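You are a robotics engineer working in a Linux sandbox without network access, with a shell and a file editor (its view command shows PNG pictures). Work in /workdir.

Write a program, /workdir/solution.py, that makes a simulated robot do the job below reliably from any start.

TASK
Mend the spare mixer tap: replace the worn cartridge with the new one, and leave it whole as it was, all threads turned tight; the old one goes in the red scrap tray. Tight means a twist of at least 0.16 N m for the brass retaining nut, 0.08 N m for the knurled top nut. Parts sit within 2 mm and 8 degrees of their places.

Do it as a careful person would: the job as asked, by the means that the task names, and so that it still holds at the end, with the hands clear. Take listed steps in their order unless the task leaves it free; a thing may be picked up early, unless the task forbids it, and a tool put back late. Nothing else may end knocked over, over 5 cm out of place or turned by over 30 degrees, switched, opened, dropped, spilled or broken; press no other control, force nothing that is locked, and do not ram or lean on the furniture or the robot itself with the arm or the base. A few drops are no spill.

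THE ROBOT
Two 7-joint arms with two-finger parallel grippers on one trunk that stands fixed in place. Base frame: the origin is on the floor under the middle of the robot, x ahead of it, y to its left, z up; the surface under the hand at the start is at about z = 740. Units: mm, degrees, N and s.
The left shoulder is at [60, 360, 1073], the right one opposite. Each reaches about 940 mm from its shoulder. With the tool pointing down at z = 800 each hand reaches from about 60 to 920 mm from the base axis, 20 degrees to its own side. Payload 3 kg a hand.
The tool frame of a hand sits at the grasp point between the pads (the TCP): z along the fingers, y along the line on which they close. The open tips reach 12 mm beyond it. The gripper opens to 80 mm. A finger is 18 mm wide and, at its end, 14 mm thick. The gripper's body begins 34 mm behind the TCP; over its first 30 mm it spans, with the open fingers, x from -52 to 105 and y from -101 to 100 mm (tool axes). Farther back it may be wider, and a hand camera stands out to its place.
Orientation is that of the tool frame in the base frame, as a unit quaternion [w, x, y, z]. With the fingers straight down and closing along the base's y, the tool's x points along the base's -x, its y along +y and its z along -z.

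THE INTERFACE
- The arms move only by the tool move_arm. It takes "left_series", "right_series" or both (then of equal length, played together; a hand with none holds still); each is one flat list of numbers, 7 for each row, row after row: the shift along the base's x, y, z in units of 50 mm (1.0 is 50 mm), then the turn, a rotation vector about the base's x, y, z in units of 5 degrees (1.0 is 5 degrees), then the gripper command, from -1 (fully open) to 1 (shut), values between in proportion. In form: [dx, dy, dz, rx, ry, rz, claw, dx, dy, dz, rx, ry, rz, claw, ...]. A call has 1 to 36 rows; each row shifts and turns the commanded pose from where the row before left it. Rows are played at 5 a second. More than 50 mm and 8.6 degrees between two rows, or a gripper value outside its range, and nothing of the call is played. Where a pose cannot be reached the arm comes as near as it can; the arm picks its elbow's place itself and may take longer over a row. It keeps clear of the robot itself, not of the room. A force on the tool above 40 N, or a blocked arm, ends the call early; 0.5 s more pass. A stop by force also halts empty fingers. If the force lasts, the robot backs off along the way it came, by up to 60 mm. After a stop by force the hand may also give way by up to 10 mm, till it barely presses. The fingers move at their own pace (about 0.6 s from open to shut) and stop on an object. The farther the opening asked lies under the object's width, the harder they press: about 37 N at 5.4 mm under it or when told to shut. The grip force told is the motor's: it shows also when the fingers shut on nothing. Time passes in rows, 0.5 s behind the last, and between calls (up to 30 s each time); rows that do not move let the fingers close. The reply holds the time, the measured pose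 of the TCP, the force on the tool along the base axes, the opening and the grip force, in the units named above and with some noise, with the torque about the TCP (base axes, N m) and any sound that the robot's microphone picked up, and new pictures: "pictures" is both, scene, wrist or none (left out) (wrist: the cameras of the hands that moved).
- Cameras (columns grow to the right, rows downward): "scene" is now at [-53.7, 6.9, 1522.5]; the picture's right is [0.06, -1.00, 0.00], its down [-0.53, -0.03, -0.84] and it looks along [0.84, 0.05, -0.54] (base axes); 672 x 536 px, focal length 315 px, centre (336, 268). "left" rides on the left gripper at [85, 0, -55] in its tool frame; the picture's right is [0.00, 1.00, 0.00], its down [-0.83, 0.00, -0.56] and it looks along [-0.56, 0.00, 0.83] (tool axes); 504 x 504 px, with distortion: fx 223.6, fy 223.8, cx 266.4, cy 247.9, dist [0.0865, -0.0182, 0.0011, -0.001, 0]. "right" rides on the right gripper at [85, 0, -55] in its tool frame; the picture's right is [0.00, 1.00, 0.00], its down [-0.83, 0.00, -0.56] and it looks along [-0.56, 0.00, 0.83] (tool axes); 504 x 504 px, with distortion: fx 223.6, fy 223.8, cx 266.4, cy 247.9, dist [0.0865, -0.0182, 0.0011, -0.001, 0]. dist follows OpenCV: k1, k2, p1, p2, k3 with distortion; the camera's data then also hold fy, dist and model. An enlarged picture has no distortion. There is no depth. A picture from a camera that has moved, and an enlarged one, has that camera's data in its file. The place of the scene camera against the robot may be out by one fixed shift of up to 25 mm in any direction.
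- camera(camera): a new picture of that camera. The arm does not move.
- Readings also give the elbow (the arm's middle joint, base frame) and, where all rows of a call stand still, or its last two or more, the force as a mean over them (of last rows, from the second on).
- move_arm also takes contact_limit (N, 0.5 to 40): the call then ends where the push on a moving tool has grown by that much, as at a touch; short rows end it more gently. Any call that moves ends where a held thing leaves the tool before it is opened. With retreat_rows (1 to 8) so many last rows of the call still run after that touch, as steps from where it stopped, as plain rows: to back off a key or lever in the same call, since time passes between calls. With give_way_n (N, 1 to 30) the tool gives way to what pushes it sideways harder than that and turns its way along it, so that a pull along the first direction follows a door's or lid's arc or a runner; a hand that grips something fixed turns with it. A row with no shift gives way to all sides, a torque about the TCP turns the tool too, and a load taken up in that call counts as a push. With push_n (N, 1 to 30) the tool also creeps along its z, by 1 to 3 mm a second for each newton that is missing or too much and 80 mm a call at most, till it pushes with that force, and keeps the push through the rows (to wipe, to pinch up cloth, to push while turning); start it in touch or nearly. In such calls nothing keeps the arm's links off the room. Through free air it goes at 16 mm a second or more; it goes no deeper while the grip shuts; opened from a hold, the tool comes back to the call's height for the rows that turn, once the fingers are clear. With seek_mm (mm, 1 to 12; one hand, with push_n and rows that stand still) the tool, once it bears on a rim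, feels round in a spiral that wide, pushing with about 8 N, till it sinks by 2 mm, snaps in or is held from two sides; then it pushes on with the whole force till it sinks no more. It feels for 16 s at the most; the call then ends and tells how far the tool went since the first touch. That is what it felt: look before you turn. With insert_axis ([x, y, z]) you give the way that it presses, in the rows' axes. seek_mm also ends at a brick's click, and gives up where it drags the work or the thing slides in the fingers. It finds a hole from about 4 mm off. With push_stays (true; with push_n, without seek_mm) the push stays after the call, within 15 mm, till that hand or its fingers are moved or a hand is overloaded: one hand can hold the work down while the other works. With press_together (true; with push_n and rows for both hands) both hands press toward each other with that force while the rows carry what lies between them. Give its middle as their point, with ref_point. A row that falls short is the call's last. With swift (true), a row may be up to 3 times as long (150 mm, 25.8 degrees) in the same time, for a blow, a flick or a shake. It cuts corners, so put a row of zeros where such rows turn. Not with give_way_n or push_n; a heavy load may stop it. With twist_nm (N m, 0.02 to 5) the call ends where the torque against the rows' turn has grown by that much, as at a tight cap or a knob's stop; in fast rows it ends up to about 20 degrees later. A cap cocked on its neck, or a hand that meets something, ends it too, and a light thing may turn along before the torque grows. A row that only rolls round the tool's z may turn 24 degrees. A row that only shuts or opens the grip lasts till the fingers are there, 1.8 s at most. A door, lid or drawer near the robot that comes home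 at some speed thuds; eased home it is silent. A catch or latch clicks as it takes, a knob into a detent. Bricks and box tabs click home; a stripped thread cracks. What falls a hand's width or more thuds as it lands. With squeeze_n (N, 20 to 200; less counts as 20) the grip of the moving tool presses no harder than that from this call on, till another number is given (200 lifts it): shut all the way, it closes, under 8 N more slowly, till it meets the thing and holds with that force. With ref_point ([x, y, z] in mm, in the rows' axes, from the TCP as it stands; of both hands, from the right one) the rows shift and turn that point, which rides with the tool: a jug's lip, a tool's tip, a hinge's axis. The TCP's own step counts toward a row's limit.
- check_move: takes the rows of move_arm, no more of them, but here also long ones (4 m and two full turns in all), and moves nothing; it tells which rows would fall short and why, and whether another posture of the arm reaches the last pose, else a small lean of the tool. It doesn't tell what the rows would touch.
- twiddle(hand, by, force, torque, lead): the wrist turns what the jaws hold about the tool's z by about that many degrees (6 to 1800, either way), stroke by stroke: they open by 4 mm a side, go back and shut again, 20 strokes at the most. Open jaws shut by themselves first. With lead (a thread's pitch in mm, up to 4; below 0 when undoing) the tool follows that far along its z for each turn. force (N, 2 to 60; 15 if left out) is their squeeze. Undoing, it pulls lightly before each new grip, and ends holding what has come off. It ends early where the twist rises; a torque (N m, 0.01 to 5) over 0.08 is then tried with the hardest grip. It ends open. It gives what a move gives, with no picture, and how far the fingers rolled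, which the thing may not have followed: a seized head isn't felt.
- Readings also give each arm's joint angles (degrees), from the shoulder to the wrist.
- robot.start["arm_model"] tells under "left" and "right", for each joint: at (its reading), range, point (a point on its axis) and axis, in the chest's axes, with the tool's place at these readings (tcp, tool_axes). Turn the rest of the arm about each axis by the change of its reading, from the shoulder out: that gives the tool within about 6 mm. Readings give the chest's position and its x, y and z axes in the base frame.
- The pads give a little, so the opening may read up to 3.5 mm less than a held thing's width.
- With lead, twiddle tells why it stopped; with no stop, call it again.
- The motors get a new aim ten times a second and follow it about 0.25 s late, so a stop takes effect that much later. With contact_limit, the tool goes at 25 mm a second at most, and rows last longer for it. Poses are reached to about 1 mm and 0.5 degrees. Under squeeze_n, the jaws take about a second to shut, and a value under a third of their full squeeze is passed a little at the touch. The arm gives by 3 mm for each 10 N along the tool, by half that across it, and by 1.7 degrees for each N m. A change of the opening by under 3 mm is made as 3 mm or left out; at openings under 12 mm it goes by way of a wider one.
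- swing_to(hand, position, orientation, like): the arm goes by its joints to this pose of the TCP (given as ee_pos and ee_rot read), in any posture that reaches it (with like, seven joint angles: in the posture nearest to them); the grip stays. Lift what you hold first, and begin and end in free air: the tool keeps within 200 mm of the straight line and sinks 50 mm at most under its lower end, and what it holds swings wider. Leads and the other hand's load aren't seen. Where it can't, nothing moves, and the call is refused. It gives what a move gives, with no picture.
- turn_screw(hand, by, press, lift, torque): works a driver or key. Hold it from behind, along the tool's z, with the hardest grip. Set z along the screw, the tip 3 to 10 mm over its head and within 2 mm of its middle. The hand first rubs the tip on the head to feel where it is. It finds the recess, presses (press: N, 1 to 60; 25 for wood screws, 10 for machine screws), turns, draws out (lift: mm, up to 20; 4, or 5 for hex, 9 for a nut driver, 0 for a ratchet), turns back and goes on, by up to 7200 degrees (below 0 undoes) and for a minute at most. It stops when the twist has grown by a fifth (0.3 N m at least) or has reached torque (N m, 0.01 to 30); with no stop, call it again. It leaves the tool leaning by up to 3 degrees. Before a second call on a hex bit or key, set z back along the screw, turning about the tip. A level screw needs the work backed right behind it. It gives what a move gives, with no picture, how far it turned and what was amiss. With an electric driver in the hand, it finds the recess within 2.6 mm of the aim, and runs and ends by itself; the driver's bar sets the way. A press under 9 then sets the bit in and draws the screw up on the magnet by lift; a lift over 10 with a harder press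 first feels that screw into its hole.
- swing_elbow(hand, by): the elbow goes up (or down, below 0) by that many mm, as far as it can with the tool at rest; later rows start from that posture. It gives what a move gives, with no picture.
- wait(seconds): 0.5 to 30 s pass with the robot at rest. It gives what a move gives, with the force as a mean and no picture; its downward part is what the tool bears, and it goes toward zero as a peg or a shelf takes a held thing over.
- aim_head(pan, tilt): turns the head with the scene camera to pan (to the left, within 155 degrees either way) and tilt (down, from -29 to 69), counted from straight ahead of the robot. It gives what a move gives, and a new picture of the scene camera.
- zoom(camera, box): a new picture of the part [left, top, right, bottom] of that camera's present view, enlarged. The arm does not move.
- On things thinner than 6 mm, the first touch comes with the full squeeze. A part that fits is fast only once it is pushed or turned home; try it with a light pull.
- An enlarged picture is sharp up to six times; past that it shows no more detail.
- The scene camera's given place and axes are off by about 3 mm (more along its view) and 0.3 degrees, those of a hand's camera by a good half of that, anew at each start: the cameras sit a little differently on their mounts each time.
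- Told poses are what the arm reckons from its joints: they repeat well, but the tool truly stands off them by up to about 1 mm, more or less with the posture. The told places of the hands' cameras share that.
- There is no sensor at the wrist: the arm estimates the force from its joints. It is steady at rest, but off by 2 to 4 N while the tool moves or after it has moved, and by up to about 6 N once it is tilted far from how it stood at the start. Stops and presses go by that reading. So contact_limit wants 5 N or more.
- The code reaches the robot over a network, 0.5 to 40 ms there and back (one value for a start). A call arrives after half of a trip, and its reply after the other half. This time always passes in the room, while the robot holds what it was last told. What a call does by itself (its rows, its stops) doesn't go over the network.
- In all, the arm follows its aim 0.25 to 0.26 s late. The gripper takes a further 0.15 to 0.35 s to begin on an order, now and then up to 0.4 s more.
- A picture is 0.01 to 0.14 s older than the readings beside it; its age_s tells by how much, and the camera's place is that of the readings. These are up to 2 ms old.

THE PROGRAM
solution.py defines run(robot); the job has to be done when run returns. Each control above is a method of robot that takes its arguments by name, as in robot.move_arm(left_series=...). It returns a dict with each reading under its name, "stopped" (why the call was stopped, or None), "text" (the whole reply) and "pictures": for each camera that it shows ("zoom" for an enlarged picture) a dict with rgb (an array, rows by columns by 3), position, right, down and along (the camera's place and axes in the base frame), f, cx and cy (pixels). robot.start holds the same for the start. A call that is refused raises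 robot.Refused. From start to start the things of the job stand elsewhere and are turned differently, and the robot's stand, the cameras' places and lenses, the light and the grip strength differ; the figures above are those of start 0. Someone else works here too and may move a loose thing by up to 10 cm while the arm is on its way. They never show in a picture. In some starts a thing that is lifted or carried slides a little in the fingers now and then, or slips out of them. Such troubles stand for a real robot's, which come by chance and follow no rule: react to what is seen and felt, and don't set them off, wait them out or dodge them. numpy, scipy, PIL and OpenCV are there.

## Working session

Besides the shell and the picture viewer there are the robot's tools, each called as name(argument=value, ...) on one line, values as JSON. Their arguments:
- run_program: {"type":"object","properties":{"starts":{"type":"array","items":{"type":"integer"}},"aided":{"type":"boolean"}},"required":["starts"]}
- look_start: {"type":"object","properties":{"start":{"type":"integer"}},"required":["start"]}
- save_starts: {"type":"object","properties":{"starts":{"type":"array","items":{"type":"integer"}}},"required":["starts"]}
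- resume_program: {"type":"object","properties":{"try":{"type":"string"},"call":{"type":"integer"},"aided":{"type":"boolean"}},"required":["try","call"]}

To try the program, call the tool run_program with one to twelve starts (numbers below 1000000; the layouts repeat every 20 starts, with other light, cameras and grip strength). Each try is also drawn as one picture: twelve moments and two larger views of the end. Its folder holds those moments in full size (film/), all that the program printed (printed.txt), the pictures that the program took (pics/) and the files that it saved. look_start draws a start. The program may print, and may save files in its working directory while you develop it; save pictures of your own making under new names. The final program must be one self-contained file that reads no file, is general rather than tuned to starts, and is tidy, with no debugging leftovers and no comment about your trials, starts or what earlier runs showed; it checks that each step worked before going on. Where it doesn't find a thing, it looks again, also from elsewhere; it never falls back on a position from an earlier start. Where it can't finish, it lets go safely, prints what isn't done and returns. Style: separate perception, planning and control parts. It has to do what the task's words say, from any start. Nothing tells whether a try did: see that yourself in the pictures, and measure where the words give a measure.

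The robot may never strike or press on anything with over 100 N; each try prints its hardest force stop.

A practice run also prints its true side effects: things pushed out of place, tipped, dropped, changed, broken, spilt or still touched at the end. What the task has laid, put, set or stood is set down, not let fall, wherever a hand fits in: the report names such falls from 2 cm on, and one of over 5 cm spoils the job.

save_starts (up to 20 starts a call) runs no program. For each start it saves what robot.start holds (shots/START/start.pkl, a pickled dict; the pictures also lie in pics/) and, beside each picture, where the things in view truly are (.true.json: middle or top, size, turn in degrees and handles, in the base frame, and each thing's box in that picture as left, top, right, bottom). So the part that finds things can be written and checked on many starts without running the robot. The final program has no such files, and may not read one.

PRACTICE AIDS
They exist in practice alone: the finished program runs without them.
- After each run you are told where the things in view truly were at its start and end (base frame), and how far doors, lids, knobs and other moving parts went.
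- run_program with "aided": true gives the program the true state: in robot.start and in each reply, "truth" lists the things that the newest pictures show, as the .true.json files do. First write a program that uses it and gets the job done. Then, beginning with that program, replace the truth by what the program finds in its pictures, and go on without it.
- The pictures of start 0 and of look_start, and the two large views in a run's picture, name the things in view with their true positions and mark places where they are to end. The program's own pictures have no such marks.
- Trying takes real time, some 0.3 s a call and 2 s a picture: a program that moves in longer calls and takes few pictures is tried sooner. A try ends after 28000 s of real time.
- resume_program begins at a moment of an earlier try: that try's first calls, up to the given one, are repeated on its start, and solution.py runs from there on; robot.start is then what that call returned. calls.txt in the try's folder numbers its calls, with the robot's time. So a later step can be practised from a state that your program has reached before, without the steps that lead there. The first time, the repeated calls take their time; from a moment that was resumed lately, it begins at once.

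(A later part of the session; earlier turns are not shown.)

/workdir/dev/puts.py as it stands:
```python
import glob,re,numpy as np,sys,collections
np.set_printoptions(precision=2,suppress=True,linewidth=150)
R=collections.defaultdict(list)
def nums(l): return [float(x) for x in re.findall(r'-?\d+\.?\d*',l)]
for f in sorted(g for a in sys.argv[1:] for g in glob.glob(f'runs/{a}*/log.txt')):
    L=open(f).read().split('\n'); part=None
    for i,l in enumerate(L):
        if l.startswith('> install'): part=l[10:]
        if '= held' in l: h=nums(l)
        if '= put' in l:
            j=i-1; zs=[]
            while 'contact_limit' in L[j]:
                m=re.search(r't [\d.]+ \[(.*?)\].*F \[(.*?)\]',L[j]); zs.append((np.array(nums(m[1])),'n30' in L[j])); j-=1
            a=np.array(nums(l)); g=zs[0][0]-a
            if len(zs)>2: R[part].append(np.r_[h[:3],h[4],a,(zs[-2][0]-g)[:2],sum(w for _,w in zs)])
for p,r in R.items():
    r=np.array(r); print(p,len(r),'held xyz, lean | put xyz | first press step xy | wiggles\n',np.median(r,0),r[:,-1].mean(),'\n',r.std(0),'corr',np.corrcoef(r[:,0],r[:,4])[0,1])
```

View /workdir/tmp/m.png

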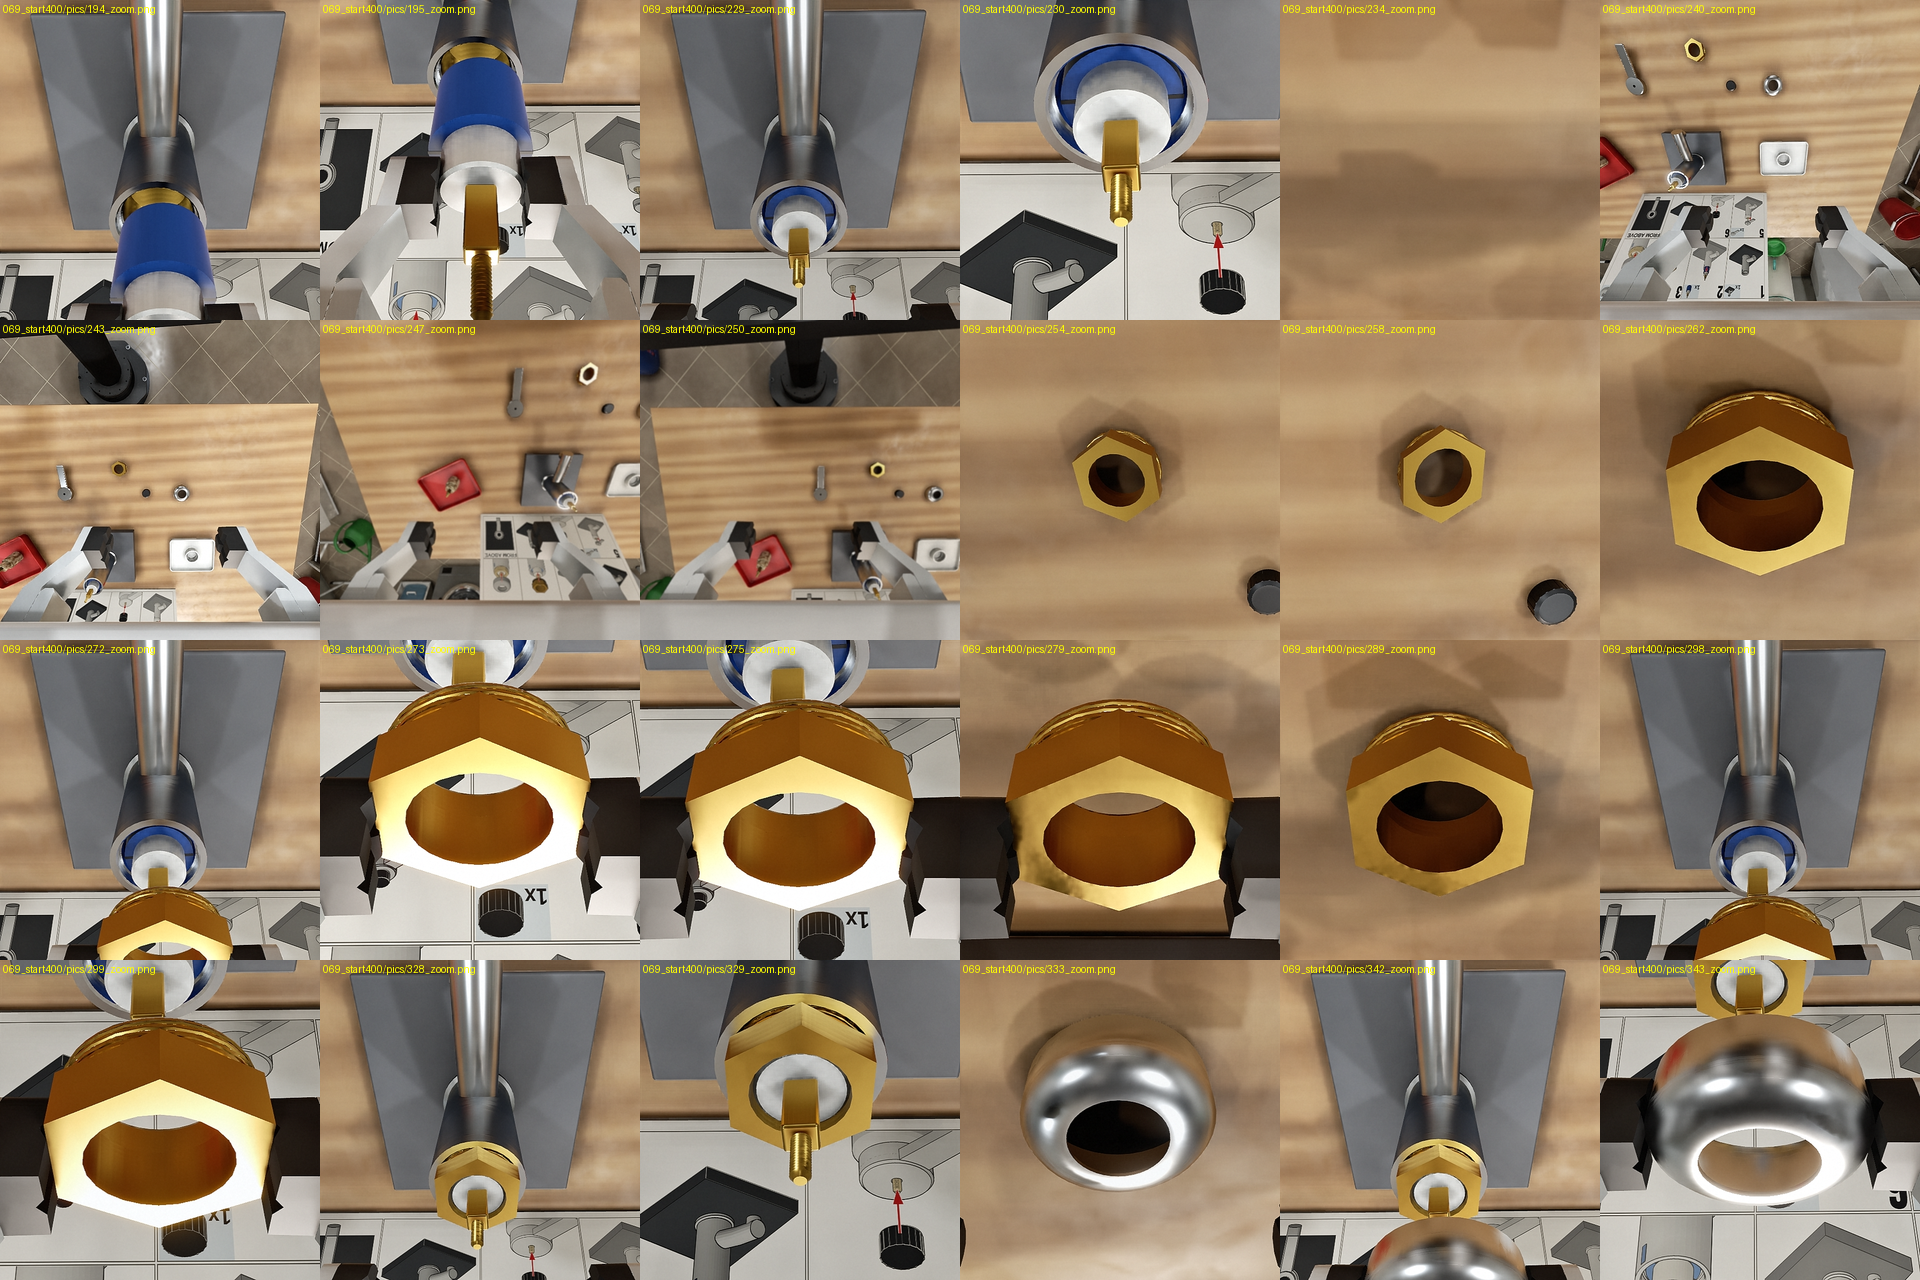

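run_program(starts=[410,411,412,413,414,415,416,417,418,419])

```text
start 410: the program ran to its end; ended at 626 s after 368 calls; force stops 0; side effects: none; picture: runs/071_start410/film.png
truly, at the start (base frame, mm): spare mixer tap middle [799.0, 100.0, 797.0], turned -92.0 degrees; new cartridge middle [830.0, 364.0, 779.0], turned -89.0 degrees; tap lever middle [778.0, 101.0, 890.0], turned -92.0 degrees; dome cover middle [811.0, 99.0, 870.0], turned -92.0 degrees; knurled top nut middle [811.0, 99.0, 901.0], turned -92.0 degrees; red scrap tray top [830.0, -199.0, 737.0], turned -84.0 degrees
truly, at the end (base frame, mm): spare mixer tap middle [799.0, 100.0, 797.0], turned -92.0 degrees; new cartridge middle [811.0, 99.0, 860.0], turned -89.0 degrees; tap lever middle [778.0, 100.0, 891.0], turned -91.0 degrees; dome cover middle [811.0, 99.0, 870.0], turned -93.0 degrees; knurled top nut middle [811.0, 99.0, 901.0], turned -92.0 degrees; worn cartridge middle [810.0, -240.0, 778.0], turned -93.0 degrees; red scrap tray top [830.0, -199.0, 737.0], turned -84.0 degrees
The tap is mended, and the worn cartridge is in the scrap tray.

start 411: the program ran to its end; ended at 593 s after 350 calls; force stops 0; side effects: none; picture: runs/071_start411/film.png
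truly, at the start (base frame, mm): spare mixer tap middle [743.0, 168.0, 808.0], turned -91.0 degrees; new cartridge middle [760.0, 427.0, 790.0], turned -94.0 degrees; tap lever middle [722.0, 169.0, 901.0], turned -91.0 degrees; dome cover middle [755.0, 168.0, 881.0], turned -91.0 degrees; knurled top nut middle [755.0, 168.0, 912.0], turned -91.0 degrees; red scrap tray top [739.0, -130.0, 748.0], turned -90.0 degrees; scrap tray middle [739.0, -130.0, 756.0], turned -90.0 degrees
truly, at the end (base frame, mm): spare mixer tap middle [744.0, 168.0, 808.0], turned -91.0 degrees; new cartridge middle [755.0, 169.0, 871.0], turned -88.0 degrees; tap lever middle [722.0, 168.0, 901.0], turned -89.0 degrees; dome cover middle [755.0, 168.0, 881.0], turned -92.0 degrees; knurled top nut middle [755.0, 168.0, 912.0], turned -93.0 degrees; worn cartridge middle [711.0, -92.0, 788.0], turned -91.0 degrees; red scrap tray top [739.0, -130.0, 748.0], turned -90.0 degrees
The tap is mended, and the worn cartridge is in the scrap tray.

start 412: the program ran to its end; ended at 615 s after 374 calls; force stops 0; side effects: none; picture: runs/071_start412/film.png
truly, at the start (base frame, mm): spare mixer tap middle [682.0, 153.0, 799.0], turned -91.0 degrees; new cartridge middle [693.0, 429.0, 781.0], turned -87.0 degrees; tap lever middle [661.0, 153.0, 892.0], turned -91.0 degrees; dome cover middle [694.0, 153.0, 872.0], turned -91.0 degrees; knurled top nut middle [694.0, 153.0, 903.0], turned -91.0 degrees; red scrap tray top [715.0, -147.0, 739.0], turned -91.0 degrees; scrap tray middle [715.0, -147.0, 747.0], turned -91.0 degrees; spares tray middle [693.0, 429.0, 744.0], turned -87.0 degrees
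truly, at the end (base frame, mm): spare mixer tap middle [682.0, 154.0, 799.0], turned -92.0 degrees; new cartridge middle [694.0, 153.0, 862.0], turned -89.0 degrees; tap lever middle [661.0, 152.0, 892.0], turned -89.0 degrees; dome cover middle [694.0, 153.0, 872.0], turned -90.0 degrees; knurled top nut middle [694.0, 153.0, 903.0], turned -92.0 degrees; worn cartridge middle [693.0, -108.0, 780.0], turned -91.0 degrees; red scrap tray top [715.0, -147.0, 739.0], turned -91.0 degrees; spares tray middle [693.0, 430.0, 744.0], turned -87.0 degrees
Setback: the brass nut has shifted in the fingers
The tap is mended, and the worn cartridge is in the scrap tray.

start 413: the program ran to its end; ended at 3341 s after 867 calls; force stops 0; side effects: none; picture: runs/071_start413/film.png
truly, at the start (base frame, mm): spare mixer tap middle [771.0, 136.0, 794.0], turned -89.0 degrees; new cartridge middle [785.0, 394.0, 776.0], turned -91.0 degrees; tap lever middle [750.0, 136.0, 888.0], turned -89.0 degrees; dome cover middle [782.0, 136.0, 867.0], turned -89.0 degrees; knurled top nut middle [782.0, 136.0, 898.0], turned -89.0 degrees; red scrap tray top [810.0, -158.0, 734.0], turned -87.0 degrees
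truly, at the end (base frame, mm): spare mixer tap middle [771.0, 136.0, 794.0], turned -89.0 degrees; new cartridge middle [785.0, 394.0, 776.0], turned -91.0 degrees; tap lever middle [531.0, 17.0, 742.0], turned -82.0 degrees; brass retaining nut middle [576.0, 171.0, 739.0], turned -94.0 degrees; dome cover middle [579.0, 358.0, 739.0], turned -89.0 degrees; knurled top nut middle [580.0, 254.0, 737.0], turned -86.0 degrees; worn cartridge middle [322.0, 729.0, 753.0], turned -60.0 degrees; red scrap tray top [813.0, -158.0, 734.0], turned -89.0 degrees
Setback: the lever slipped out of the fingers
Setback: the worn cartridge does not come off
Setback: the worn cartridge slipped out of the fingers
Setback: the worn cartridge is nowhere to be seen
Setback: the worn cartridge is nowhere to be seen
Setback: the worn cartridge is nowhere to be seen
Setback: the worn cartridge is nowhere to be seen
Setback: the worn cartridge is nowhere to be seen
Setback: the worn cartridge is nowhere to be seen
Setback: the fingers shut to 47.9 mm, which is not the worn cartridge
Setback: the worn cartridge is not where it was
Setback: the fingers shut to 49.3 mm, which is not the worn cartridge
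Setback: the worn cartridge is not where it was
Setback: there is no room for a hand at the worn cartridge
Setback: there is no room for a hand at the worn cartridge
Not done: scrap the worn cartridge, install the new cartridge, install the brass nut, install the dome cover, install the lever, install the top nut, recheck the lever.

start 414: the program ran to its end; ended at 594 s after 354 calls; force stops 0; side effects: none; picture: runs/071_start414/film.png
truly, at the start (base frame, mm): spare mixer tap middle [720.0, -12.0, 814.0], turned -96.0 degrees; new cartridge middle [765.0, 277.0, 796.0], turned -106.0 degrees; tap lever middle [699.0, -9.0, 907.0], turned -96.0 degrees; dome cover middle [731.0, -13.0, 887.0], turned -96.0 degrees; knurled top nut middle [731.0, -13.0, 917.0], turned -96.0 degrees; red scrap tray top [700.0, -306.0, 754.0], turned -86.0 degrees; scrap tray middle [700.0, -306.0, 762.0], turned -86.0 degrees
truly, at the end (base frame, mm): spare mixer tap middle [720.0, -12.0, 814.0], turned -96.0 degrees; new cartridge middle [731.0, -13.0, 877.0], turned -93.0 degrees; tap lever middle [699.0, -9.0, 907.0], turned -96.0 degrees; dome cover middle [731.0, -13.0, 887.0], turned -101.0 degrees; knurled top nut middle [731.0, -13.0, 917.0], turned -100.0 degrees; worn cartridge middle [695.0, -287.0, 794.0], turned -137.0 degrees; red scrap tray top [700.0, -306.0, 754.0], turned -86.0 degrees
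The tap is mended, and the worn cartridge is in the scrap tray.

start 415: the program ran to its end; ended at 867 s after 461 calls; force stops 0; side effects: none; picture: runs/071_start415/film.png
truly, at the start (base frame, mm): spare mixer tap middle [784.0, 58.0, 806.0], turned -91.0 degrees; new cartridge middle [804.0, 322.0, 788.0], turned -91.0 degrees; tap lever middle [763.0, 59.0, 899.0], turned -91.0 degrees; dome cover middle [795.0, 58.0, 879.0], turned -91.0 degrees; knurled top nut middle [795.0, 58.0, 910.0], turned -91.0 degrees; red scrap tray top [769.0, -251.0, 746.0], turned -76.0 degrees; spares tray middle [804.0, 322.0, 751.0], turned -91.0 degrees
truly, at the end (base frame, mm): spare mixer tap middle [784.0, 58.0, 806.0], turned -91.0 degrees; new cartridge middle [795.0, 58.0, 869.0], turned -88.0 degrees; tap lever middle [763.0, 58.0, 899.0], turned -90.0 degrees; dome cover middle [795.0, 58.0, 879.0], turned -91.0 degrees; knurled top nut middle [795.0, 58.0, 910.0], turned -76.0 degrees; worn cartridge middle [762.0, -237.0, 787.0], turned -123.0 degrees; red scrap tray top [769.0, -251.0, 746.0], turned -76.0 degrees
Setback: the left arm fell short of its goal
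Setback: the new cartridge slipped out of the fingers
Setback: the fingers shut to 0.0 mm, which is not the top nut
Setback: the top nut is not where it was
The tap is mended, and the worn cartridge is in the scrap tray.

start 416: the program ran to its end; ended at 585 s after 346 calls; force stops 1, the hardest at 40 N; side effects: none; picture: runs/071_start416/film.png
truly, at the start (base frame, mm): spare mixer tap middle [735.0, 154.0, 812.0], turned -85.0 degrees; new cartridge middle [712.0, 403.0, 794.0], turned -85.0 degrees; tap lever middle [714.0, 152.0, 905.0], turned -85.0 degrees; dome cover middle [746.0, 155.0, 885.0], turned -85.0 degrees; knurled top nut middle [746.0, 155.0, 916.0], turned -85.0 degrees; red scrap tray top [815.0, -105.0, 752.0], turned -86.0 degrees; spares tray middle [712.0, 403.0, 757.0], turned -85.0 degrees; scrap tray middle [815.0, -105.0, 761.0], turned -86.0 degrees
truly, at the end (base frame, mm): spare mixer tap middle [735.0, 154.0, 812.0], turned -85.0 degrees; new cartridge middle [746.0, 155.0, 875.0], turned -81.0 degrees; tap lever middle [714.0, 152.0, 905.0], turned -84.0 degrees; dome cover middle [746.0, 155.0, 885.0], turned -86.0 degrees; knurled top nut middle [746.0, 155.0, 916.0], turned -84.0 degrees; worn cartridge middle [808.0, -78.0, 793.0], turned -120.0 degrees; red scrap tray top [815.0, -105.0, 752.0], turned -86.0 degrees; spares tray middle [712.0, 403.0, 757.0], turned -85.0 degrees
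The tap is mended, and the worn cartridge is in the scrap tray.

start 417: the program ran to its end; ended at 595 s after 350 calls; force stops 1, the hardest at 40 N; side effects: none; picture: runs/071_start417/film.png
truly, at the start (base frame, mm): spare mixer tap middle [673.0, 114.0, 809.0], turned -87.0 degrees; new cartridge middle [665.0, 396.0, 791.0], turned -86.0 degrees; tap lever middle [651.0, 113.0, 902.0], turned -87.0 degrees; dome cover middle [684.0, 114.0, 882.0], turned -87.0 degrees; knurled top nut middle [684.0, 114.0, 912.0], turned -87.0 degrees; red scrap tray top [682.0, -201.0, 749.0], turned -83.0 degrees; scrap tray middle [682.0, -201.0, 757.0], turned -83.0 degrees; spares tray middle [665.0, 396.0, 754.0], turned -86.0 degrees; leaflet middle [907.0, 125.0, 878.0], turned -87.0 degrees
truly, at the end (base frame, mm): spare mixer tap middle [672.0, 114.0, 809.0], turned -87.0 degrees; new cartridge middle [683.0, 115.0, 872.0], turned -85.0 degrees; tap lever middle [651.0, 113.0, 902.0], turned -86.0 degrees; dome cover middle [683.0, 115.0, 882.0], turned -87.0 degrees; knurled top nut middle [683.0, 115.0, 912.0], turned -87.0 degrees; worn cartridge middle [654.0, -167.0, 790.0], turned -87.0 degrees; red scrap tray top [682.0, -201.0, 749.0], turned -83.0 degrees; spares tray middle [664.0, 396.0, 754.0], turned -86.0 degrees
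The tap is mended, and the worn cartridge is in the scrap tray.

start 418: the program ran to its end; ended at 587 s after 345 calls; force stops 0; side effects: none; picture: runs/071_start418/film.png
truly, at the start (base frame, mm): spare mixer tap middle [750.0, 169.0, 802.0], turned -91.0 degrees; new cartridge middle [773.0, 438.0, 784.0], turned -93.0 degrees; tap lever middle [729.0, 169.0, 895.0], turned -91.0 degrees; dome cover middle [762.0, 169.0, 875.0], turned -91.0 degrees; knurled top nut middle [762.0, 169.0, 905.0], turned -91.0 degrees; red scrap tray top [775.0, -125.0, 742.0], turned -93.0 degrees; scrap tray middle [775.0, -125.0, 750.0], turned -93.0 degrees
truly, at the end (base frame, mm): spare mixer tap middle [750.0, 169.0, 802.0], turned -91.0 degrees; new cartridge middle [762.0, 169.0, 865.0], turned -88.0 degrees; tap lever middle [729.0, 169.0, 895.0], turned -90.0 degrees; dome cover middle [762.0, 169.0, 875.0], turned -92.0 degrees; knurled top nut middle [762.0, 169.0, 905.0], turned -88.0 degrees; worn cartridge middle [752.0, -82.0, 782.0], turned -123.0 degrees; red scrap tray top [775.0, -125.0, 742.0], turned -93.0 degrees
The tap is mended, and the worn cartridge is in the scrap tray.

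start 419: the program ran to its end; ended at 594 s after 347 calls; force stops 0; side effects: none; picture: runs/071_start419/film.png
truly, at the start (base frame, mm): spare mixer tap middle [742.0, 155.0, 806.0], turned -83.0 degrees; new cartridge middle [715.0, 406.0, 788.0], turned -82.0 degrees; tap lever middle [721.0, 152.0, 900.0], turned -83.0 degrees; dome cover middle [753.0, 156.0, 879.0], turned -83.0 degrees; knurled top nut middle [753.0, 156.0, 910.0], turned -83.0 degrees; red scrap tray top [784.0, -147.0, 746.0], turned -86.0 degrees; spares tray middle [715.0, 406.0, 751.0], turned -82.0 degrees
truly, at the end (base frame, mm): spare mixer tap middle [742.0, 155.0, 806.0], turned -83.0 degrees; new cartridge middle [753.0, 156.0, 869.0], turned -80.0 degrees; tap lever middle [721.0, 151.0, 900.0], turned -81.0 degrees; dome cover middle [753.0, 156.0, 879.0], turned -82.0 degrees; knurled top nut middle [753.0, 156.0, 910.0], turned -84.0 degrees; worn cartridge middle [776.0, -122.0, 787.0], turned -125.0 degrees; red scrap tray top [784.0, -147.0, 746.0], turned -86.0 degrees
The tap is mended, and the worn cartridge is in the scrap tray.
```

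```bash
cd /workdir; python3 dev/puts.py 071; grep -v '^  [0-9]\|^    #' runs/071_start413/log.txt | cut -c1-170 | sed -n '/scrap worn/,$p' | head -120; grep -n -B12 -A12 '^! take_off worn' runs/071_start413/log.txt | cut -c1-250;  grep -n -B5 -A2 'worn cartridge slipped' runs/071_start413/log.txt | cut -c1-250
```

```text
new cartridge 9 held xyz, lean | put xyz | first press step xy | wiggles
 [-0.83 -0.05 55.15 -0.28 -0.21  0.3  -0.63 -0.21  0.    1.  ] 1.0 
 [0.57 0.13 0.49 0.24 0.59 0.4  0.46 0.3  0.45 0.  ] corr -0.6127723883828363
brass nut 9 held xyz, lean | put xyz | first press step xy | wiggles
 [ 0.24  0.   19.38 -0.01 -0.1   0.    4.59  0.02  0.    0.  ] 0.0 
 [0.35 0.05 1.28 0.23 0.23 0.15 0.18 0.27 0.36 0.  ] corr 0.2102180894176125
dome cover 9 held xyz, lean | put xyz | first press step xy | wiggles
 [-0.15  0.03 13.3   0.15  0.19 -0.03 -0.36 -0.1   0.01  0.  ] 0.0 
 [0.28 0.06 0.24 0.42 0.33 0.15 0.17 0.39 0.26 0.  ] corr -0.0997971265421294
lever 9 held xyz, lean | put xyz | first press step xy | wiggles
 [ 0.22  0.04 13.53  0.07 -0.03  0.17  0.35 -0.11 -0.07  0.  ] 0.0 
 [0.3  0.04 0.42 0.15 0.2  0.26 0.25 0.34 0.27 0.  ] corr -0.05253774953679964
top nut 9 held xyz, lean | put xyz | first press step xy | wiggles
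 [-0.12  0.04 15.47 -0.14  0.58  0.09  3.45 -0.04  0.02  0.  ] 0.0 
 [0.35 0.05 0.28 0.16 0.29 0.19 0.18 0.3  0.22 0.  ] corr 0.08189010673969441
> scrap worn cartridge
> take_off worn cartridge
   = seat worn cartridge [ 0.05  0.   86.36] yaw 0.3 tilt 0.0 tap [782.63 136.77 730.2 ] yaw 1.0 tilt 0.0
! take_off worn cartridge the worn cartridge does not come off
> free_hands 
> scrap worn cartridge
> take_off worn cartridge
   = seat worn cartridge [-0.31  0.75 94.7 ] yaw -0.2 tilt 0.0 tap [782.71 136.84 730.08] yaw 1.0 tilt 0.0
> find_tray left
! find_tray left the worn cartridge slipped out of the fingers
> free_hands 
> hunt worn cartridge
   = examined [670.67 -64.3  745.08] 0.0 [668.81 -59.27 712.19] yaw -148.9 tilt 44.8 45
   = examined [723.74 793.5  745.08] 0.26 [720.42 783.86 822.34] yaw -132.5 tilt 0.0 180
   = examined [647.5  780.06 745.08] 0.26 [643.58 750.78 743.93] yaw 1.0 tilt 88.9 89
   = examined [520.27  49.89 745.08] 0.0 [499.33   9.2  717.6 ] yaw -173.2 tilt 32.2 32
   = examined [ 695.9  -109.3   765.08] 0.0 [ 722.85 -104.05  744.22] yaw 89.3 tilt 79.7 100
   = examined [586.89  16.48 765.08] 0.0 [554.45  14.08 770.81] yaw -96.7 tilt 27.4 153
   = examined [783.49  91.85 765.08] 0.0 [766.84  89.82 735.81] yaw 99.0 tilt 86.0 94
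   = examined [737.72 136.06 765.08] 0.09 [791.57 148.39 744.89] yaw -145.6 tilt 43.7 44
   = examined [782.71 136.84 873.08] 0.36 [776.44 148.43 874.35] yaw 74.3 tilt 29.3 151
! hunt worn cartridge the worn cartridge is nowhere to be seen
> free_hands 
> hunt worn cartridge
   = examined [573.94 187.67 745.08] 0.0 [600.86 172.03 703.72] yaw -129.6 tilt 28.6 29
   = examined [487.02   9.93 745.08] 0.0 [540.14  23.01 714.9 ] yaw -165.1 tilt 51.3 51
   = examined [333.2  724.34 745.08] 0.0 [334.79 681.4  739.75] yaw 100.6 tilt 87.3 87
   = examined [646.06 779.5  745.08] 0.26 [640.04 750.64 746.37] yaw -178.8 tilt 89.2 89
   = examined [ 695.9  -109.3   765.08] 0.0 [ 727.84 -102.39  733.66] yaw 90.3 tilt 84.9 85
   = examined [586.89  16.48 765.08] 0.0 [559.86  16.43 766.31] yaw -67.9 tilt 19.8 160
   = examined [783.49  91.85 765.08] 0.11 [780.22 131.47 733.67] yaw 81.5 tilt 12.0 12
   = examined [737.72 136.06 765.08] 0.11 [793.49 126.71 745.61] yaw 161.4 tilt 43.1 43
   = examined [782.71 136.84 873.08] 0.28 [777.99 137.54 865.29] yaw 61.5 tilt 29.2 151
! hunt worn cartridge the worn cartridge is nowhere to be seen
> free_hands 
> hunt worn cartridge
   = examined [575.03 188.72 745.08] 0.0 [590.71 172.66 723.87] yaw -118.6 tilt 30.1 30
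   = examined [486.47  10.81 745.08] 0.0 [540.77  22.67 709.49] yaw -172.3 tilt 49.6 50
   = examined [331.19 728.   745.08] 0.0 [334.76 709.24 717.03] yaw 118.0 tilt 33.8 34
   = examined [647.93 782.53 745.08] 0.0 [645.7  750.98 741.47] yaw 0.6 tilt 88.9 89
   = examined [ 695.9  -109.3   765.08] 0.0 [ 729.85 -159.29  734.08] yaw -87.9 tilt 87.8 92
   = examined [586.89  16.48 765.08] 0.0 [554.7   14.11 768.93] yaw 75.0 tilt 27.1 153
   = examined [783.49  91.85 765.08] 0.0 [768.    90.15 736.27] yaw 105.5 tilt 86.4 94
   = examined [737.72 136.06 765.08] 0.11 [791.41 149.24 746.18] yaw -146.4 tilt 44.8 45
   = examined [782.71 136.84 873.08] 0.35 [779.53 137.78 864.24] yaw -58.2 tilt 16.9 163
! hunt worn cartridge the worn cartridge is nowhere to be seen
> free_hands 
> hunt worn cartridge
   = examined [574.88 188.94 745.08] 0.0 [598.56 169.07 705.5 ] yaw 45.0 tilt 26.8 27
   = examined [486.68  11.4  745.08] 0.0 [541.59  24.67 701.07] yaw -159.7 tilt 49.7 50
   = examined [334.87 723.15 745.08] 0.0 [330.69 713.93 726.39] yaw 102.1 tilt 28.9 29
   = examined [353.91 -16.19 745.08] 0.0 [336.6   16.77 800.19] yaw 106.3 tilt 7.0 173
   = examined [ 695.9  -109.3   765.08] 0.0 [ 692.33 -126.93  787.22] yaw 86.0 tilt 27.5 153
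   = examined [586.89  16.48 765.08] 0.0 [576.53  16.81 719.37] yaw -92.9 tilt 28.8 29
   = examined [783.49  91.85 765.08] 0.11 [786.55 130.58 737.02] yaw 95.5 tilt 15.5 16
   = examined [737.72 136.06 765.08] 0.21 [748.   144.65 794.33] yaw -166.5 tilt 41.4 139
   = examined [782.71 136.84 873.08] 0.07 [802.32 123.96 763.81] yaw 22.7 tilt 72.7 107
! hunt worn cartridge the worn cartridge is nowhere to be seen
> free_hands 
> hunt worn cartridge
   = examined [574.45 188.03 745.08] 0.0 [603.61 172.45 701.54] yaw 32.0 tilt 29.8 30
   = examined [485.49  10.57 745.08] 0.0 [539.45  22.67 712.3 ] yaw -168.6 tilt 52.3 52
   = examined [354.93  -5.05 745.08] 0.0 [349.36  -5.78 722.63] yaw -120.6 tilt 42.0 42
   = examined [332.49 728.95 745.08] 0.29 [321.24 729.34 809.04] yaw -63.7 tilt 0.0 180
   = examined [ 695.9  -109.3   765.08] 0.0 [726.19 -85.42 736.19] yaw 91.3 tilt 81.5 82
   = examined [586.89  16.48 765.08] 0.0 [571.52   8.93 708.1 ] yaw 67.8 tilt 26.6 27
   = examined [783.49  91.85 765.08] 0.0 [766.66  89.65 739.46] yaw -76.5 tilt 85.8 94
   = examined [737.72 136.06 765.08] 0.12 [791.95 148.51 745.33] yaw -146.1 tilt 44.5 44
   = examined [782.71 136.84 873.08] 0.16 [778.73 135.39 834.03] yaw -114.5 tilt 0.0 180
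! hunt worn cartridge the worn cartridge is nowhere to be seen
> free_hands 
> hunt worn cartridge
   = examined [486.12   9.52 745.08] 0.0 [541.72  24.4  698.41] yaw -173.0 tilt 47.0 47
   = examined [573.94 188.45 745.08] 0.0 [555.95 169.48 743.82] yaw -160.7 tilt 87.3 93
   = examined [355.21  -1.06 745.08] 0.0 [329.18 -30.55 697.44] yaw -121.0 tilt 55.8 56
   = examined [331.48 727.1  745.08] 0.0 [333.76 685.53 741.74] yaw 102.7 tilt 83.4 83
   = examined [ 695.9  -109.3   765.08] 0.0 [ 713.96 -133.2   751.97] yaw 92.1 tilt 25.1 155
   = examined [586.89  16.48 765.08] 0.0 [559.73  13.54 806.99] yaw -151.1 tilt 0.0 180
   = examined [783.49  91.85 765.08] 0.12 [785.92 131.26 735.59] yaw 171.8 tilt 14.9 15
   = examined [737.72 136.06 765.08] 0.14 [790.04 125.15 750.27] yaw 150.7 tilt 41.7 42
   = examined [782.71 136.84 873.08] 0.14 [779.   139.87 833.65] yaw -175.9 tilt 0.0 180
! hunt worn cartridge the worn cartridge is nowhere to be seen
> free_hands 
> hunt worn cartridge
   = examined [574.55 188.4  745.08] 0.0 [601.21 172.23 706.17] yaw -59.9 tilt 30.6 31
   = examined [486.87   8.49 745.08] 0.0 [488.06   2.54 725.52] yaw 12.4 tilt 0.0 0
   = examined [353.55   0.34 745.08] 0.0 [333.53 -19.65 681.02] yaw -95.0 tilt 34.5 34
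   = examined [332.56 726.69 745.08] 0.0 [320.7  729.26 806.39] yaw -58.9 tilt 0.0 180
   = examined [ 695.9  -109.3   765.08] 0.0 [727.61 -93.92 735.05] yaw 93.4 tilt 78.5 79
   = examined [586.89  16.48 765.08] 0.0 [558.74  28.59 770.66] yaw 68.2 tilt 20.6 159
   = examined [783.49  91.85 765.08] 0.04 [762.97  89.39 744.04] yaw 102.1 tilt 89.5 91
   = examined [737.72 136.06 765.08] 0.1 [792.42 148.78 744.76] yaw -147.0 tilt 44.9 45
   = examined [782.71 136.84 873.08] 0.4 [776.68 148.13 874.41] yaw 66.7 tilt 28.4 152
> scrap worn cartridge
> pick_up worn cartridge 
   = grip left [781.27 140.07 860.81] yaw -61.6 tilt 3.5 spin, lean [125. 155.] open 54.5
   = grip left [781.93 138.86 860.65] yaw -61.6 tilt 16.7 spin, lean [125. 135.] open 54.5
! pick_up worn cartridge  the fingers shut to 47.9 mm, which is not the worn cartridge
> free_hands 
> scrap worn cartridge
> pick_up worn cartridge 
   = grip left [781.27 140.07 860.81] yaw -61.6 tilt 3.5 spin, lean [125. 155.] open 54.5
! measure left worn cartridge  the worn cartridge is not where it was
> free_hands 
> hunt worn cartridge
   = examined [574.47 187.96 745.33] 0.0 [601.42 170.02 704.75] yaw -57.2 tilt 29.0 29
   = examined [486.56   8.35 745.33] 0.0 [537.4   21.94 719.63] yaw -164.7 tilt 53.0 53
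   = examined [351.32  -0.81 745.33] 0.0 [329.65 -29.99 689.98] yaw -85.7 tilt 37.0 37
   = examined [332.27 725.27 745.33] 0.26 [315.49 739.15 813.53] yaw -19.1 tilt 0.0 180
   = examined [776.68 148.13 765.33] 0.08 [793.08 145.57 730.17] yaw 120.5 tilt 14.3 14
   = examined [782.73 136.83 873.33] 0.33 [779.46 138.36 865.43] yaw 39.7 tilt 17.6 162
   = examined [781.96 181.82 765.33] 0.31 [776.64 163.71 827.34] yaw 133.6 tilt 7.3 173
   = examined [737.74 136.06 765.33] 0.16 [772.45 149.95 749.38] yaw 171.7 tilt 0.0 0
   = examined [827.72 137.6  765.33] 0.33 [808.93 154.32 834.67] yaw 42.4 tilt 26.4 154
> scrap worn cartridge
> pick_up worn cartridge 
   = grip left [783.61 135.26 850.27] yaw -39.5 tilt 12.6 spin, lean [ 80. 175.] open 54.5
   = grip left [782.29 136.72 852.06] yaw 180.0 tilt 10.6 spin, lean [-135. -155.] open 54.5
! pick_up worn cartridge  the fingers shut to 49.3 mm, which is not the worn cartridge
> free_hands 
156-> take_off worn cartridge
157-  136 move l n9  t 248.4 [781.2 137.3 935. ] yaw 1.1 tilt 0.3 q7 20.1 F [0.5, -0.4, -1.0] Tz 0.04 w 66.4 g 0.0 
158-  137 wait l n0  t 249.4 [781.3 136.6 934.4] yaw 1.3 tilt 0.5 q7 20.3 F [-0.8, 0.6, -0.5] Tz 0.14 w 66.4 g 0.1 
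159-    #138 measure_stand<find_tap score 0.83 [782.98 136.8  729.84] yaw 0.9 tilt 0.0 (1 guesses 0.1s)
160-    #139 measure_neck<inspect score 0.85 [782.59 136.76 730.4 ] yaw 1.0 tilt 0.0 (1 guesses 0.1s)
161-    #139 fit_part<<genexpr> score 0.85 [782.67 136.77 816.56] yaw 1.3 tilt 0.0 (1 guesses 0.1s)
162-   = seat worn cartridge [ 0.05  0.   86.36] yaw 0.3 tilt 0.0 tap [782.63 136.77 730.2 ] yaw 1.0 tilt 0.0
163-  140 move l n2  t 251.1 [783.5 137.6 918.5] yaw 1.3 tilt 0.3 q7 20.0 F [0.4, 1.0, 1.4] Tz 0.08 w 44.5 g 0.1 
164-  141 wait l n0  t 252.1 [783.3 137.5 918.1] yaw 1.3 tilt 0.2 q7 20.0 F [0.4, 0.9, 0.8] Tz 0.1 w 44.5 g 0.0 
165-  142 move l n12 {'contact_limit': 10} t 255.0 [783.2 137.2 871.3] yaw 1.3 tilt 0.1 q7 20.1 F [1.0, 0.8, 2.0] Tz 0.13 w 44.5 g 0.1 
166-  143 move l n1 {'squeeze_n': 200} t 256.6 [783.2 137.  871.3] yaw 1.3 tilt 0.2 q7 20.1 F [0.6, 0.7, 2.6] Tz 0.07 w 24.9 g 39.0 
167-  144 move l n23 {'contact_limit': 21} t 259.3 [782.8 137.6 879.7] yaw 1.3 tilt 0.2 q7 20.0 F [-3.7, 2.3, -2.9] Tz -0.14 w 24.9 g 38.5 ['stopped in row 11 (left hand): the force on the tool changed by as much as was asked; the commanded pose now 
168:! take_off worn cartridge the worn cartridge does not come off
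169-> free_hands 
170-  145 move r n1  t 260.2 [ 420.1 -418.4 1090.1] yaw -0.0 tilt 0.3 q7 -4.7 F [1.0, -1.0, -0.5] Tz 0.05 w 80.1 g 0.0 
171-  146 move l n18 {'contact_limit': 10} t 262.0 [782.9 137.5 879.7] yaw 1.3 tilt 0.2 q7 20.0 F [-2.1, 2.2, -6.6] Tz -0.15 w 24.9 g 38.9 ['stopped in row 6 (left hand): the force on the tool changed by as much as was asked; the commanded pose now l
172-  147 move l n6  t 264.1 [782.9 137.5 879.7] yaw 1.3 tilt 0.1 q7 20.0 F [-0.6, 0.7, 1.1] Tz 0.02 w 27.7 g 0.1 
173-  148 move l n3  t 265.6 [782.8 136.  919.1] yaw 1.3 tilt 0.1 q7 20.0 F [1.1, -0.2, 0.0] Tz -0.07 w 43.7 g 0.0 
174-> scrap worn cartridge
175-> take_off worn cartridge
176-  149 move l n2  t 266.9 [782.5 136.2 933.6] yaw 0.7 tilt 0.5 q7 19.3 F [-0.3, 1.3, -0.4] Tz -0.1 w 65.8 g 0.1 
177-  150 wait l n0  t 267.9 [782.7 136.6 933.9] yaw 0.8 tilt 0.6 q7 19.3 F [-0.7, 1.1, -0.6] Tz -0.07 w 65.8 g 0.1 
178-    #151 measure_stand<find_tap score 0.60 [782.95 137.06 729.7 ] yaw 1.0 tilt 0.0 (1 guesses 0.1s)
179-    #151 measure_stand<find_tap score 0.59 [782.95 137.06 729.76] yaw 1.0 tilt 0.0 (5 guesses 0.2s)
180-    #152 measure_neck<inspect score 0.46 [782.61 136.98 730.47] yaw 1.0 tilt 0.0 (1 guesses 0.1s)
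186-  155 move l n12 {'contact_limit': 10} t 274.0 [782.8 137.  880.7] yaw 0.8 tilt 0.3 q7 19.6 F [-0.4, 0.4, 2.0] Tz 0.09 w 44.8 g 0.0 
187-  156 move l n1 {'squeeze_n': 200} t 275.1 [782.8 137.1 880.4] yaw 0.8 tilt 0.3 q7 19.6 F [-0.1, 0.3, 2.4] Tz 0.1 w 24.9 g 39.3 
188-  157 move l n21 {'contact_limit': 21} t 279.8 [782.8 136.9 934.6] yaw 0.8 tilt 0.4 q7 19.5 F [-0.4, 0.9, -1.9] Tz -0.18 w 24.9 g 38.8 
189-> find_tray left
190-  158 move l n9  t 282.1 [ 695.9 -109.3  933.7] yaw 0.1 tilt 0.4 q7 38.3 F [1.1, -0.2, 0.5] Tz 0.0 w 0.0 g 27.6 ['heard: thud', 'stopped in row 9 (left hand): the held thing left the tool; the commanded pose is now the measured one']
191:! find_tray left the worn cartridge slipped out of the fingers
192-> free_hands 
193-  159 move l n1  t 283.2 [ 695.7 -109.7  933.8] yaw -0.0 tilt 0.4 q7 38.3 F [-0.2, 1.2, 0.9] Tz 0.01 w 16.0 g 0.1 
```

```bash
cd /workdir; grep -n -B9 -A8 '^!' runs/071_start415/log.txt | cut -c1-260
```

```text
153-  129 wait l n0  t 242.0 [ 641.3 -170.4  946.3] yaw -0.1 tilt 0.1 q7 44.0 F [-1.6, 0.5, 1.1] Tz -0.1 w 25.1 g 31.9 
154-    #131 sweep<spot_tray score 0.75 [ 767.64 -250.15  741.42] yaw -76.5 tilt 0.0 (47 guesses 0.3s)
155-> set_down left 
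156-  133 move l n10  t 245.1 [ 732.4 -213.7  828.8] yaw -40.7 tilt 27.9 q7 3.6 F [-1.1, -0.1, 0.6] Tz 0.08 w 25.1 g 31.6 
157-  134 wait l n0  t 246.1 [ 732.4 -213.9  827.7] yaw -40.7 tilt 27.9 q7 3.5 F [-1.6, 0.3, 1.7] Tz 0.08 w 25.1 g 32.0 
158-    #135 held_pose<check_load score 0.73 [ 752.51 -231.06  779.18] yaw -41.4 tilt 28.4 (1 guesses 0.1s)
159-   = held worn cartridge [-0.65  0.11 55.25] [ 0.12 -0.45 -0.87]
160-  137 move l n6 {'contact_limit': 10} t 248.1 [ 731.  -213.3  802.8] yaw -40.7 tilt 28.0 q7 2.2 F [-0.7, 0.8, 0.7] Tz 0.01 w 25.1 g 32.3 
161-  138 move l n36 {'contact_limit': 7} t 249.6 [ 731.2 -212.1  799.6] yaw -40.6 tilt 28.0 q7 1.3 F [-0.5, 0.4, 1.7] Tz -0.08 w 25.1 g 32.0 ['left hand out of reach, approached as far as the arm can: row 4 (row 4: the arm is stretched; short by 3.0 mm ']
162:! set_down left  the left arm fell short of its goal
163-> free_hands 
164-  139 move r n1  t 250.5 [ 420.  -420.1 1089.6] yaw -0.1 tilt 0.2 q7 -6.5 F [0.3, 1.2, -1.1] Tz 0.02 w 80.2 g 0.2 
165-  140 wait r n0  t 251.5 [ 420.  -420.1 1089.6] yaw -0.1 tilt 0.2 q7 -6.5 F [0.0, 1.3, -1.3] Tz 0.02 w 80.2 g 0.0 
166-    #141 held_pose<check_load score 0.71 [ 751.38 -229.28  751.04] yaw -41.4 tilt 28.3 (1 guesses 0.1s)
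167-    #142 held_pose<check_load score 0.73 [ 751.25 -229.44  751.04] yaw -42.2 tilt 28.3 (60 guesses 0.3s)
168-   = held worn cartridge [-0.6   0.1  55.32] [ 0.11 -0.27 -0.88]
169-> scrap worn cartridge
170-> find_tray left
--
199-  168 wait l n0  t 294.4 [801.7 320.1 861. ] yaw -1.1 tilt 0.5 q7 -0.6 F [-1.6, 1.1, 0.2] Tz -0.07 w 66.5 g 0.0 
200-    #169 fit_part<measure_loose score 0.78 [803.19 321.5  747.1 ] yaw -1.6 tilt 0.0 (1 guesses 0.1s)
201-   = grip left [803.19 321.5  802.6 ] yaw -1.6 tilt 0.0 spin, lean [-0.  0.] open 44.8
202-  171 move l n2  t 296.1 [803.1 321.6 849.8] yaw -1.4 tilt 0.3 q7 -1.3 F [-3.1, -1.7, 0.1] Tz 0.01 w 44.5 g 0.1 
203-  172 wait l n0  t 297.1 [803.  321.9 849.6] yaw -1.4 tilt 0.2 q7 -1.3 F [-2.8, -1.2, 0.3] Tz 0.0 w 44.5 g 0.1 
204-  173 move l n12 {'contact_limit': 10} t 300.0 [802.9 321.7 802.1] yaw -1.4 tilt 0.3 q7 -1.3 F [-1.8, -0.6, -0.3] Tz -0.04 w 44.5 g 0.0 
205-  174 move l n1 {'squeeze_n': 200} t 301.8 [802.9 321.7 802.3] yaw -1.4 tilt 0.2 q7 -1.3 F [-1.7, -0.5, -0.2] Tz -0.05 w 25.1 g 32.1 
206-  175 move l n13 {'contact_limit': 15} t 304.9 [802.7 321.8 824.1] yaw -1.4 tilt 0.3 q7 -1.3 F [-2.3, -0.2, -1.6] Tz -0.12 w 25.1 g 31.8 
207-  176 move l n13  t 306.1 [802.9 321.8 909.1] yaw -1.4 tilt 0.3 q7 -0.9 F [-2.9, 0.6, 0.8] Tz -0.1 w 0.0 g 24.6 ['stopped in row 4 (left hand): the held thing left the tool; the commanded pose is now the measured one']
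208:! find_tap  the new cartridge slipped out of the fingers
209-> free_hands 
210-  177 move l n1  t 307.2 [803.  321.7 909.3] yaw -1.4 tilt 0.2 q7 -0.9 F [-3.4, 0.4, 1.3] Tz -0.12 w 16.0 g 0.1 
211-  178 move r n1  t 309.1 [ 420.7 -419.9 1089.7] yaw -0.1 tilt 0.2 q7 -6.7 F [0.8, 0.4, -0.5] Tz 0.25 w 80.2 g 0.2 
212-> hunt new cartridge
213-  179 move l n7  t 311.8 [ 678.3  261.2 1122.2] yaw -1.8 tilt 9.6 q7 5.9 F [-0.7, 0.5, 0.1] Tz -0.07 w 65.7 g 0.1 
214-  180 wait l n0  t 312.8 [ 678.4  260.9 1122.6] yaw -1.8 tilt 9.8 q7 5.8 F [-2.2, -0.1, -0.4] Tz -0.03 w 65.7 g 0.1 
215-  182 move l n3  t 314.0 [ 537.6  235.  1121.8] yaw -1.6 tilt 25.0 q7 10.7 F [0.1, 0.2, 0.9] Tz -0.11 w 65.7 g 0.1 
216-  183 wait l n0  t 315.0 [ 538.1  235.5 1122.2] yaw -1.4 tilt 25.1 q7 10.7 F [-1.1, 0.0, 1.3] Tz -0.18 w 65.7 g 0.1 
--
459-   = grip left [597.53 182.79 757.05] yaw -1.9 tilt 0.0 spin, lean [0. 0.] open 42.6
460-  374 move l n8  t 708.7 [597.6 182.9 787.3] yaw -1.9 tilt 0.1 q7 15.2 F [-2.0, 0.4, -1.2] Tz 0.0 w 66.5 g 0.0 
461-  375 wait l n0  t 709.7 [597.6 182.7 786.9] yaw -1.9 tilt 0.1 q7 15.3 F [-2.1, 0.9, -0.6] Tz -0.03 w 66.5 g 0.0 
462-    #376 fit_part<measure_loose score 0.87 [596.16 182.85 741.27] yaw -1.6 tilt 0.0 (1 guesses 0.1s)
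463-   = grip left [596.16 182.85 756.77] yaw -1.6 tilt 0.0 spin, lean [0. 0.] open 42.6
464-  378 move l n2  t 711.4 [596.4 183.2 774.3] yaw -1.4 tilt 0.1 q7 15.7 F [-1.3, -0.1, -0.2] Tz -0.03 w 42.6 g 0.2 
465-  379 wait l n0  t 712.4 [596.4 183.2 774.3] yaw -1.4 tilt 0.1 q7 15.7 F [-1.2, -0.1, -0.5] Tz -0.03 w 42.6 g 0.0 
466-  380 move l n5 {'contact_limit': 10} t 713.9 [596.1 183.3 756.5] yaw -1.4 tilt 0.1 q7 15.6 F [-1.3, -0.7, 1.1] Tz 0.0 w 42.6 g 0.1 
467-  381 move l n1 {'squeeze_n': 200} t 715.5 [596.1 182.8 756.4] yaw -1.4 tilt 0.5 q7 16.2 F [-2.9, -0.1, 0.1] Tz -0.12 w 0.0 g 24.2 
468:! pick_up top nut  the fingers shut to 0.0 mm, which is not the top nut
469-> free_hands 
470-  382 move l n3  t 716.9 [596.7 182.7 774.3] yaw -1.9 tilt 0.5 q7 15.8 F [-1.3, 0.2, 0.0] Tz 0.01 w 16.0 g 0.0 
471-  383 move r n1  t 718.5 [ 420.1 -420.9 1089.4] yaw -0.1 tilt 0.2 q7 -4.0 F [-2.2, -0.6, -1.0] Tz 0.05 w 80.2 g 0.1 
472-> install top nut
473-> pick_up top nut 
474-   = grip left [596.16 182.85 756.77] yaw -1.6 tilt 0.0 spin, lean [0. 0.] open 42.6
475-  385 move l n3  t 720.7 [596.1 182.5 786.2] yaw -1.9 tilt 0.5 q7 15.9 F [-2.7, -0.2, -0.5] Tz 0.0 w 66.5 g 0.0 
476-  386 wait l n0  t 721.7 [596.2 182.5 786.2] yaw -1.9 tilt 0.5 q7 15.9 F [-2.7, -0.2, -0.4] Tz -0.01 w 66.5 g 0.2 
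477-    #387 fit_part<measure_loose score 0.09 [607.82 173.71 734.26] yaw -1.6 tilt 0.0 (1 guesses 0.1s)
478-    #387 fit_part<measure_loose score 0.09 [607.82 173.71 734.26] yaw -1.6 tilt 0.0 (1 guesses 0.0s)
479-    #387 fit_part<measure_loose score 0.10 [597.25 176.82 760.26] yaw 178.4 tilt 0.0 (1 guesses 0.0s)
480-    #387 fit_part<measure_loose score 0.08 [605.35 174.64 751.52] yaw 169.4 tilt 0.0 (21 guesses 0.1s)
481:! measure left top nut  the top nut is not where it was
482-> free_hands 
483-  388 move l n2  t 723.2 [596.3 182.2 787.4] yaw -1.4 tilt 0.5 q7 16.3 F [-2.8, -0.6, -0.6] Tz -0.01 w 80.2 g 0.1 
484-  389 move r n2  t 724.1 [ 420.1 -420.8 1089.4] yaw -0.1 tilt 0.2 q7 -4.0 F [-2.3, -0.7, -0.9] Tz 0.05 w 80.2 g 0.0 
485-> hunt top nut
486-  390 move l n10  t 727.2 [ 679.   261.6 1122.5] yaw -1.5 tilt 10.1 q7 6.2 F [-0.6, 0.2, 1.3] Tz -0.08 w 66.1 g 0.0 
487-  391 wait l n0  t 728.2 [ 679.   261.2 1121.8] yaw -1.5 tilt 10.1 q7 6.2 F [-0.7, 0.1, 1.3] Tz -0.09 w 66.1 g 0.1 
488-  393 move l n3  t 729.4 [ 538.4  234.7 1122.1] yaw -1.6 tilt 24.5 q7 10.7 F [-1.4, 0.2, -0.9] Tz -0.1 w 66.1 g 0.1 
489-  394 wait l n0  t 730.4 [ 538.   235.2 1122.4] yaw -1.6 tilt 24.8 q7 10.6 F [-2.0, -0.1, -0.9] Tz -0.12 w 66.1 g 0.1 
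```

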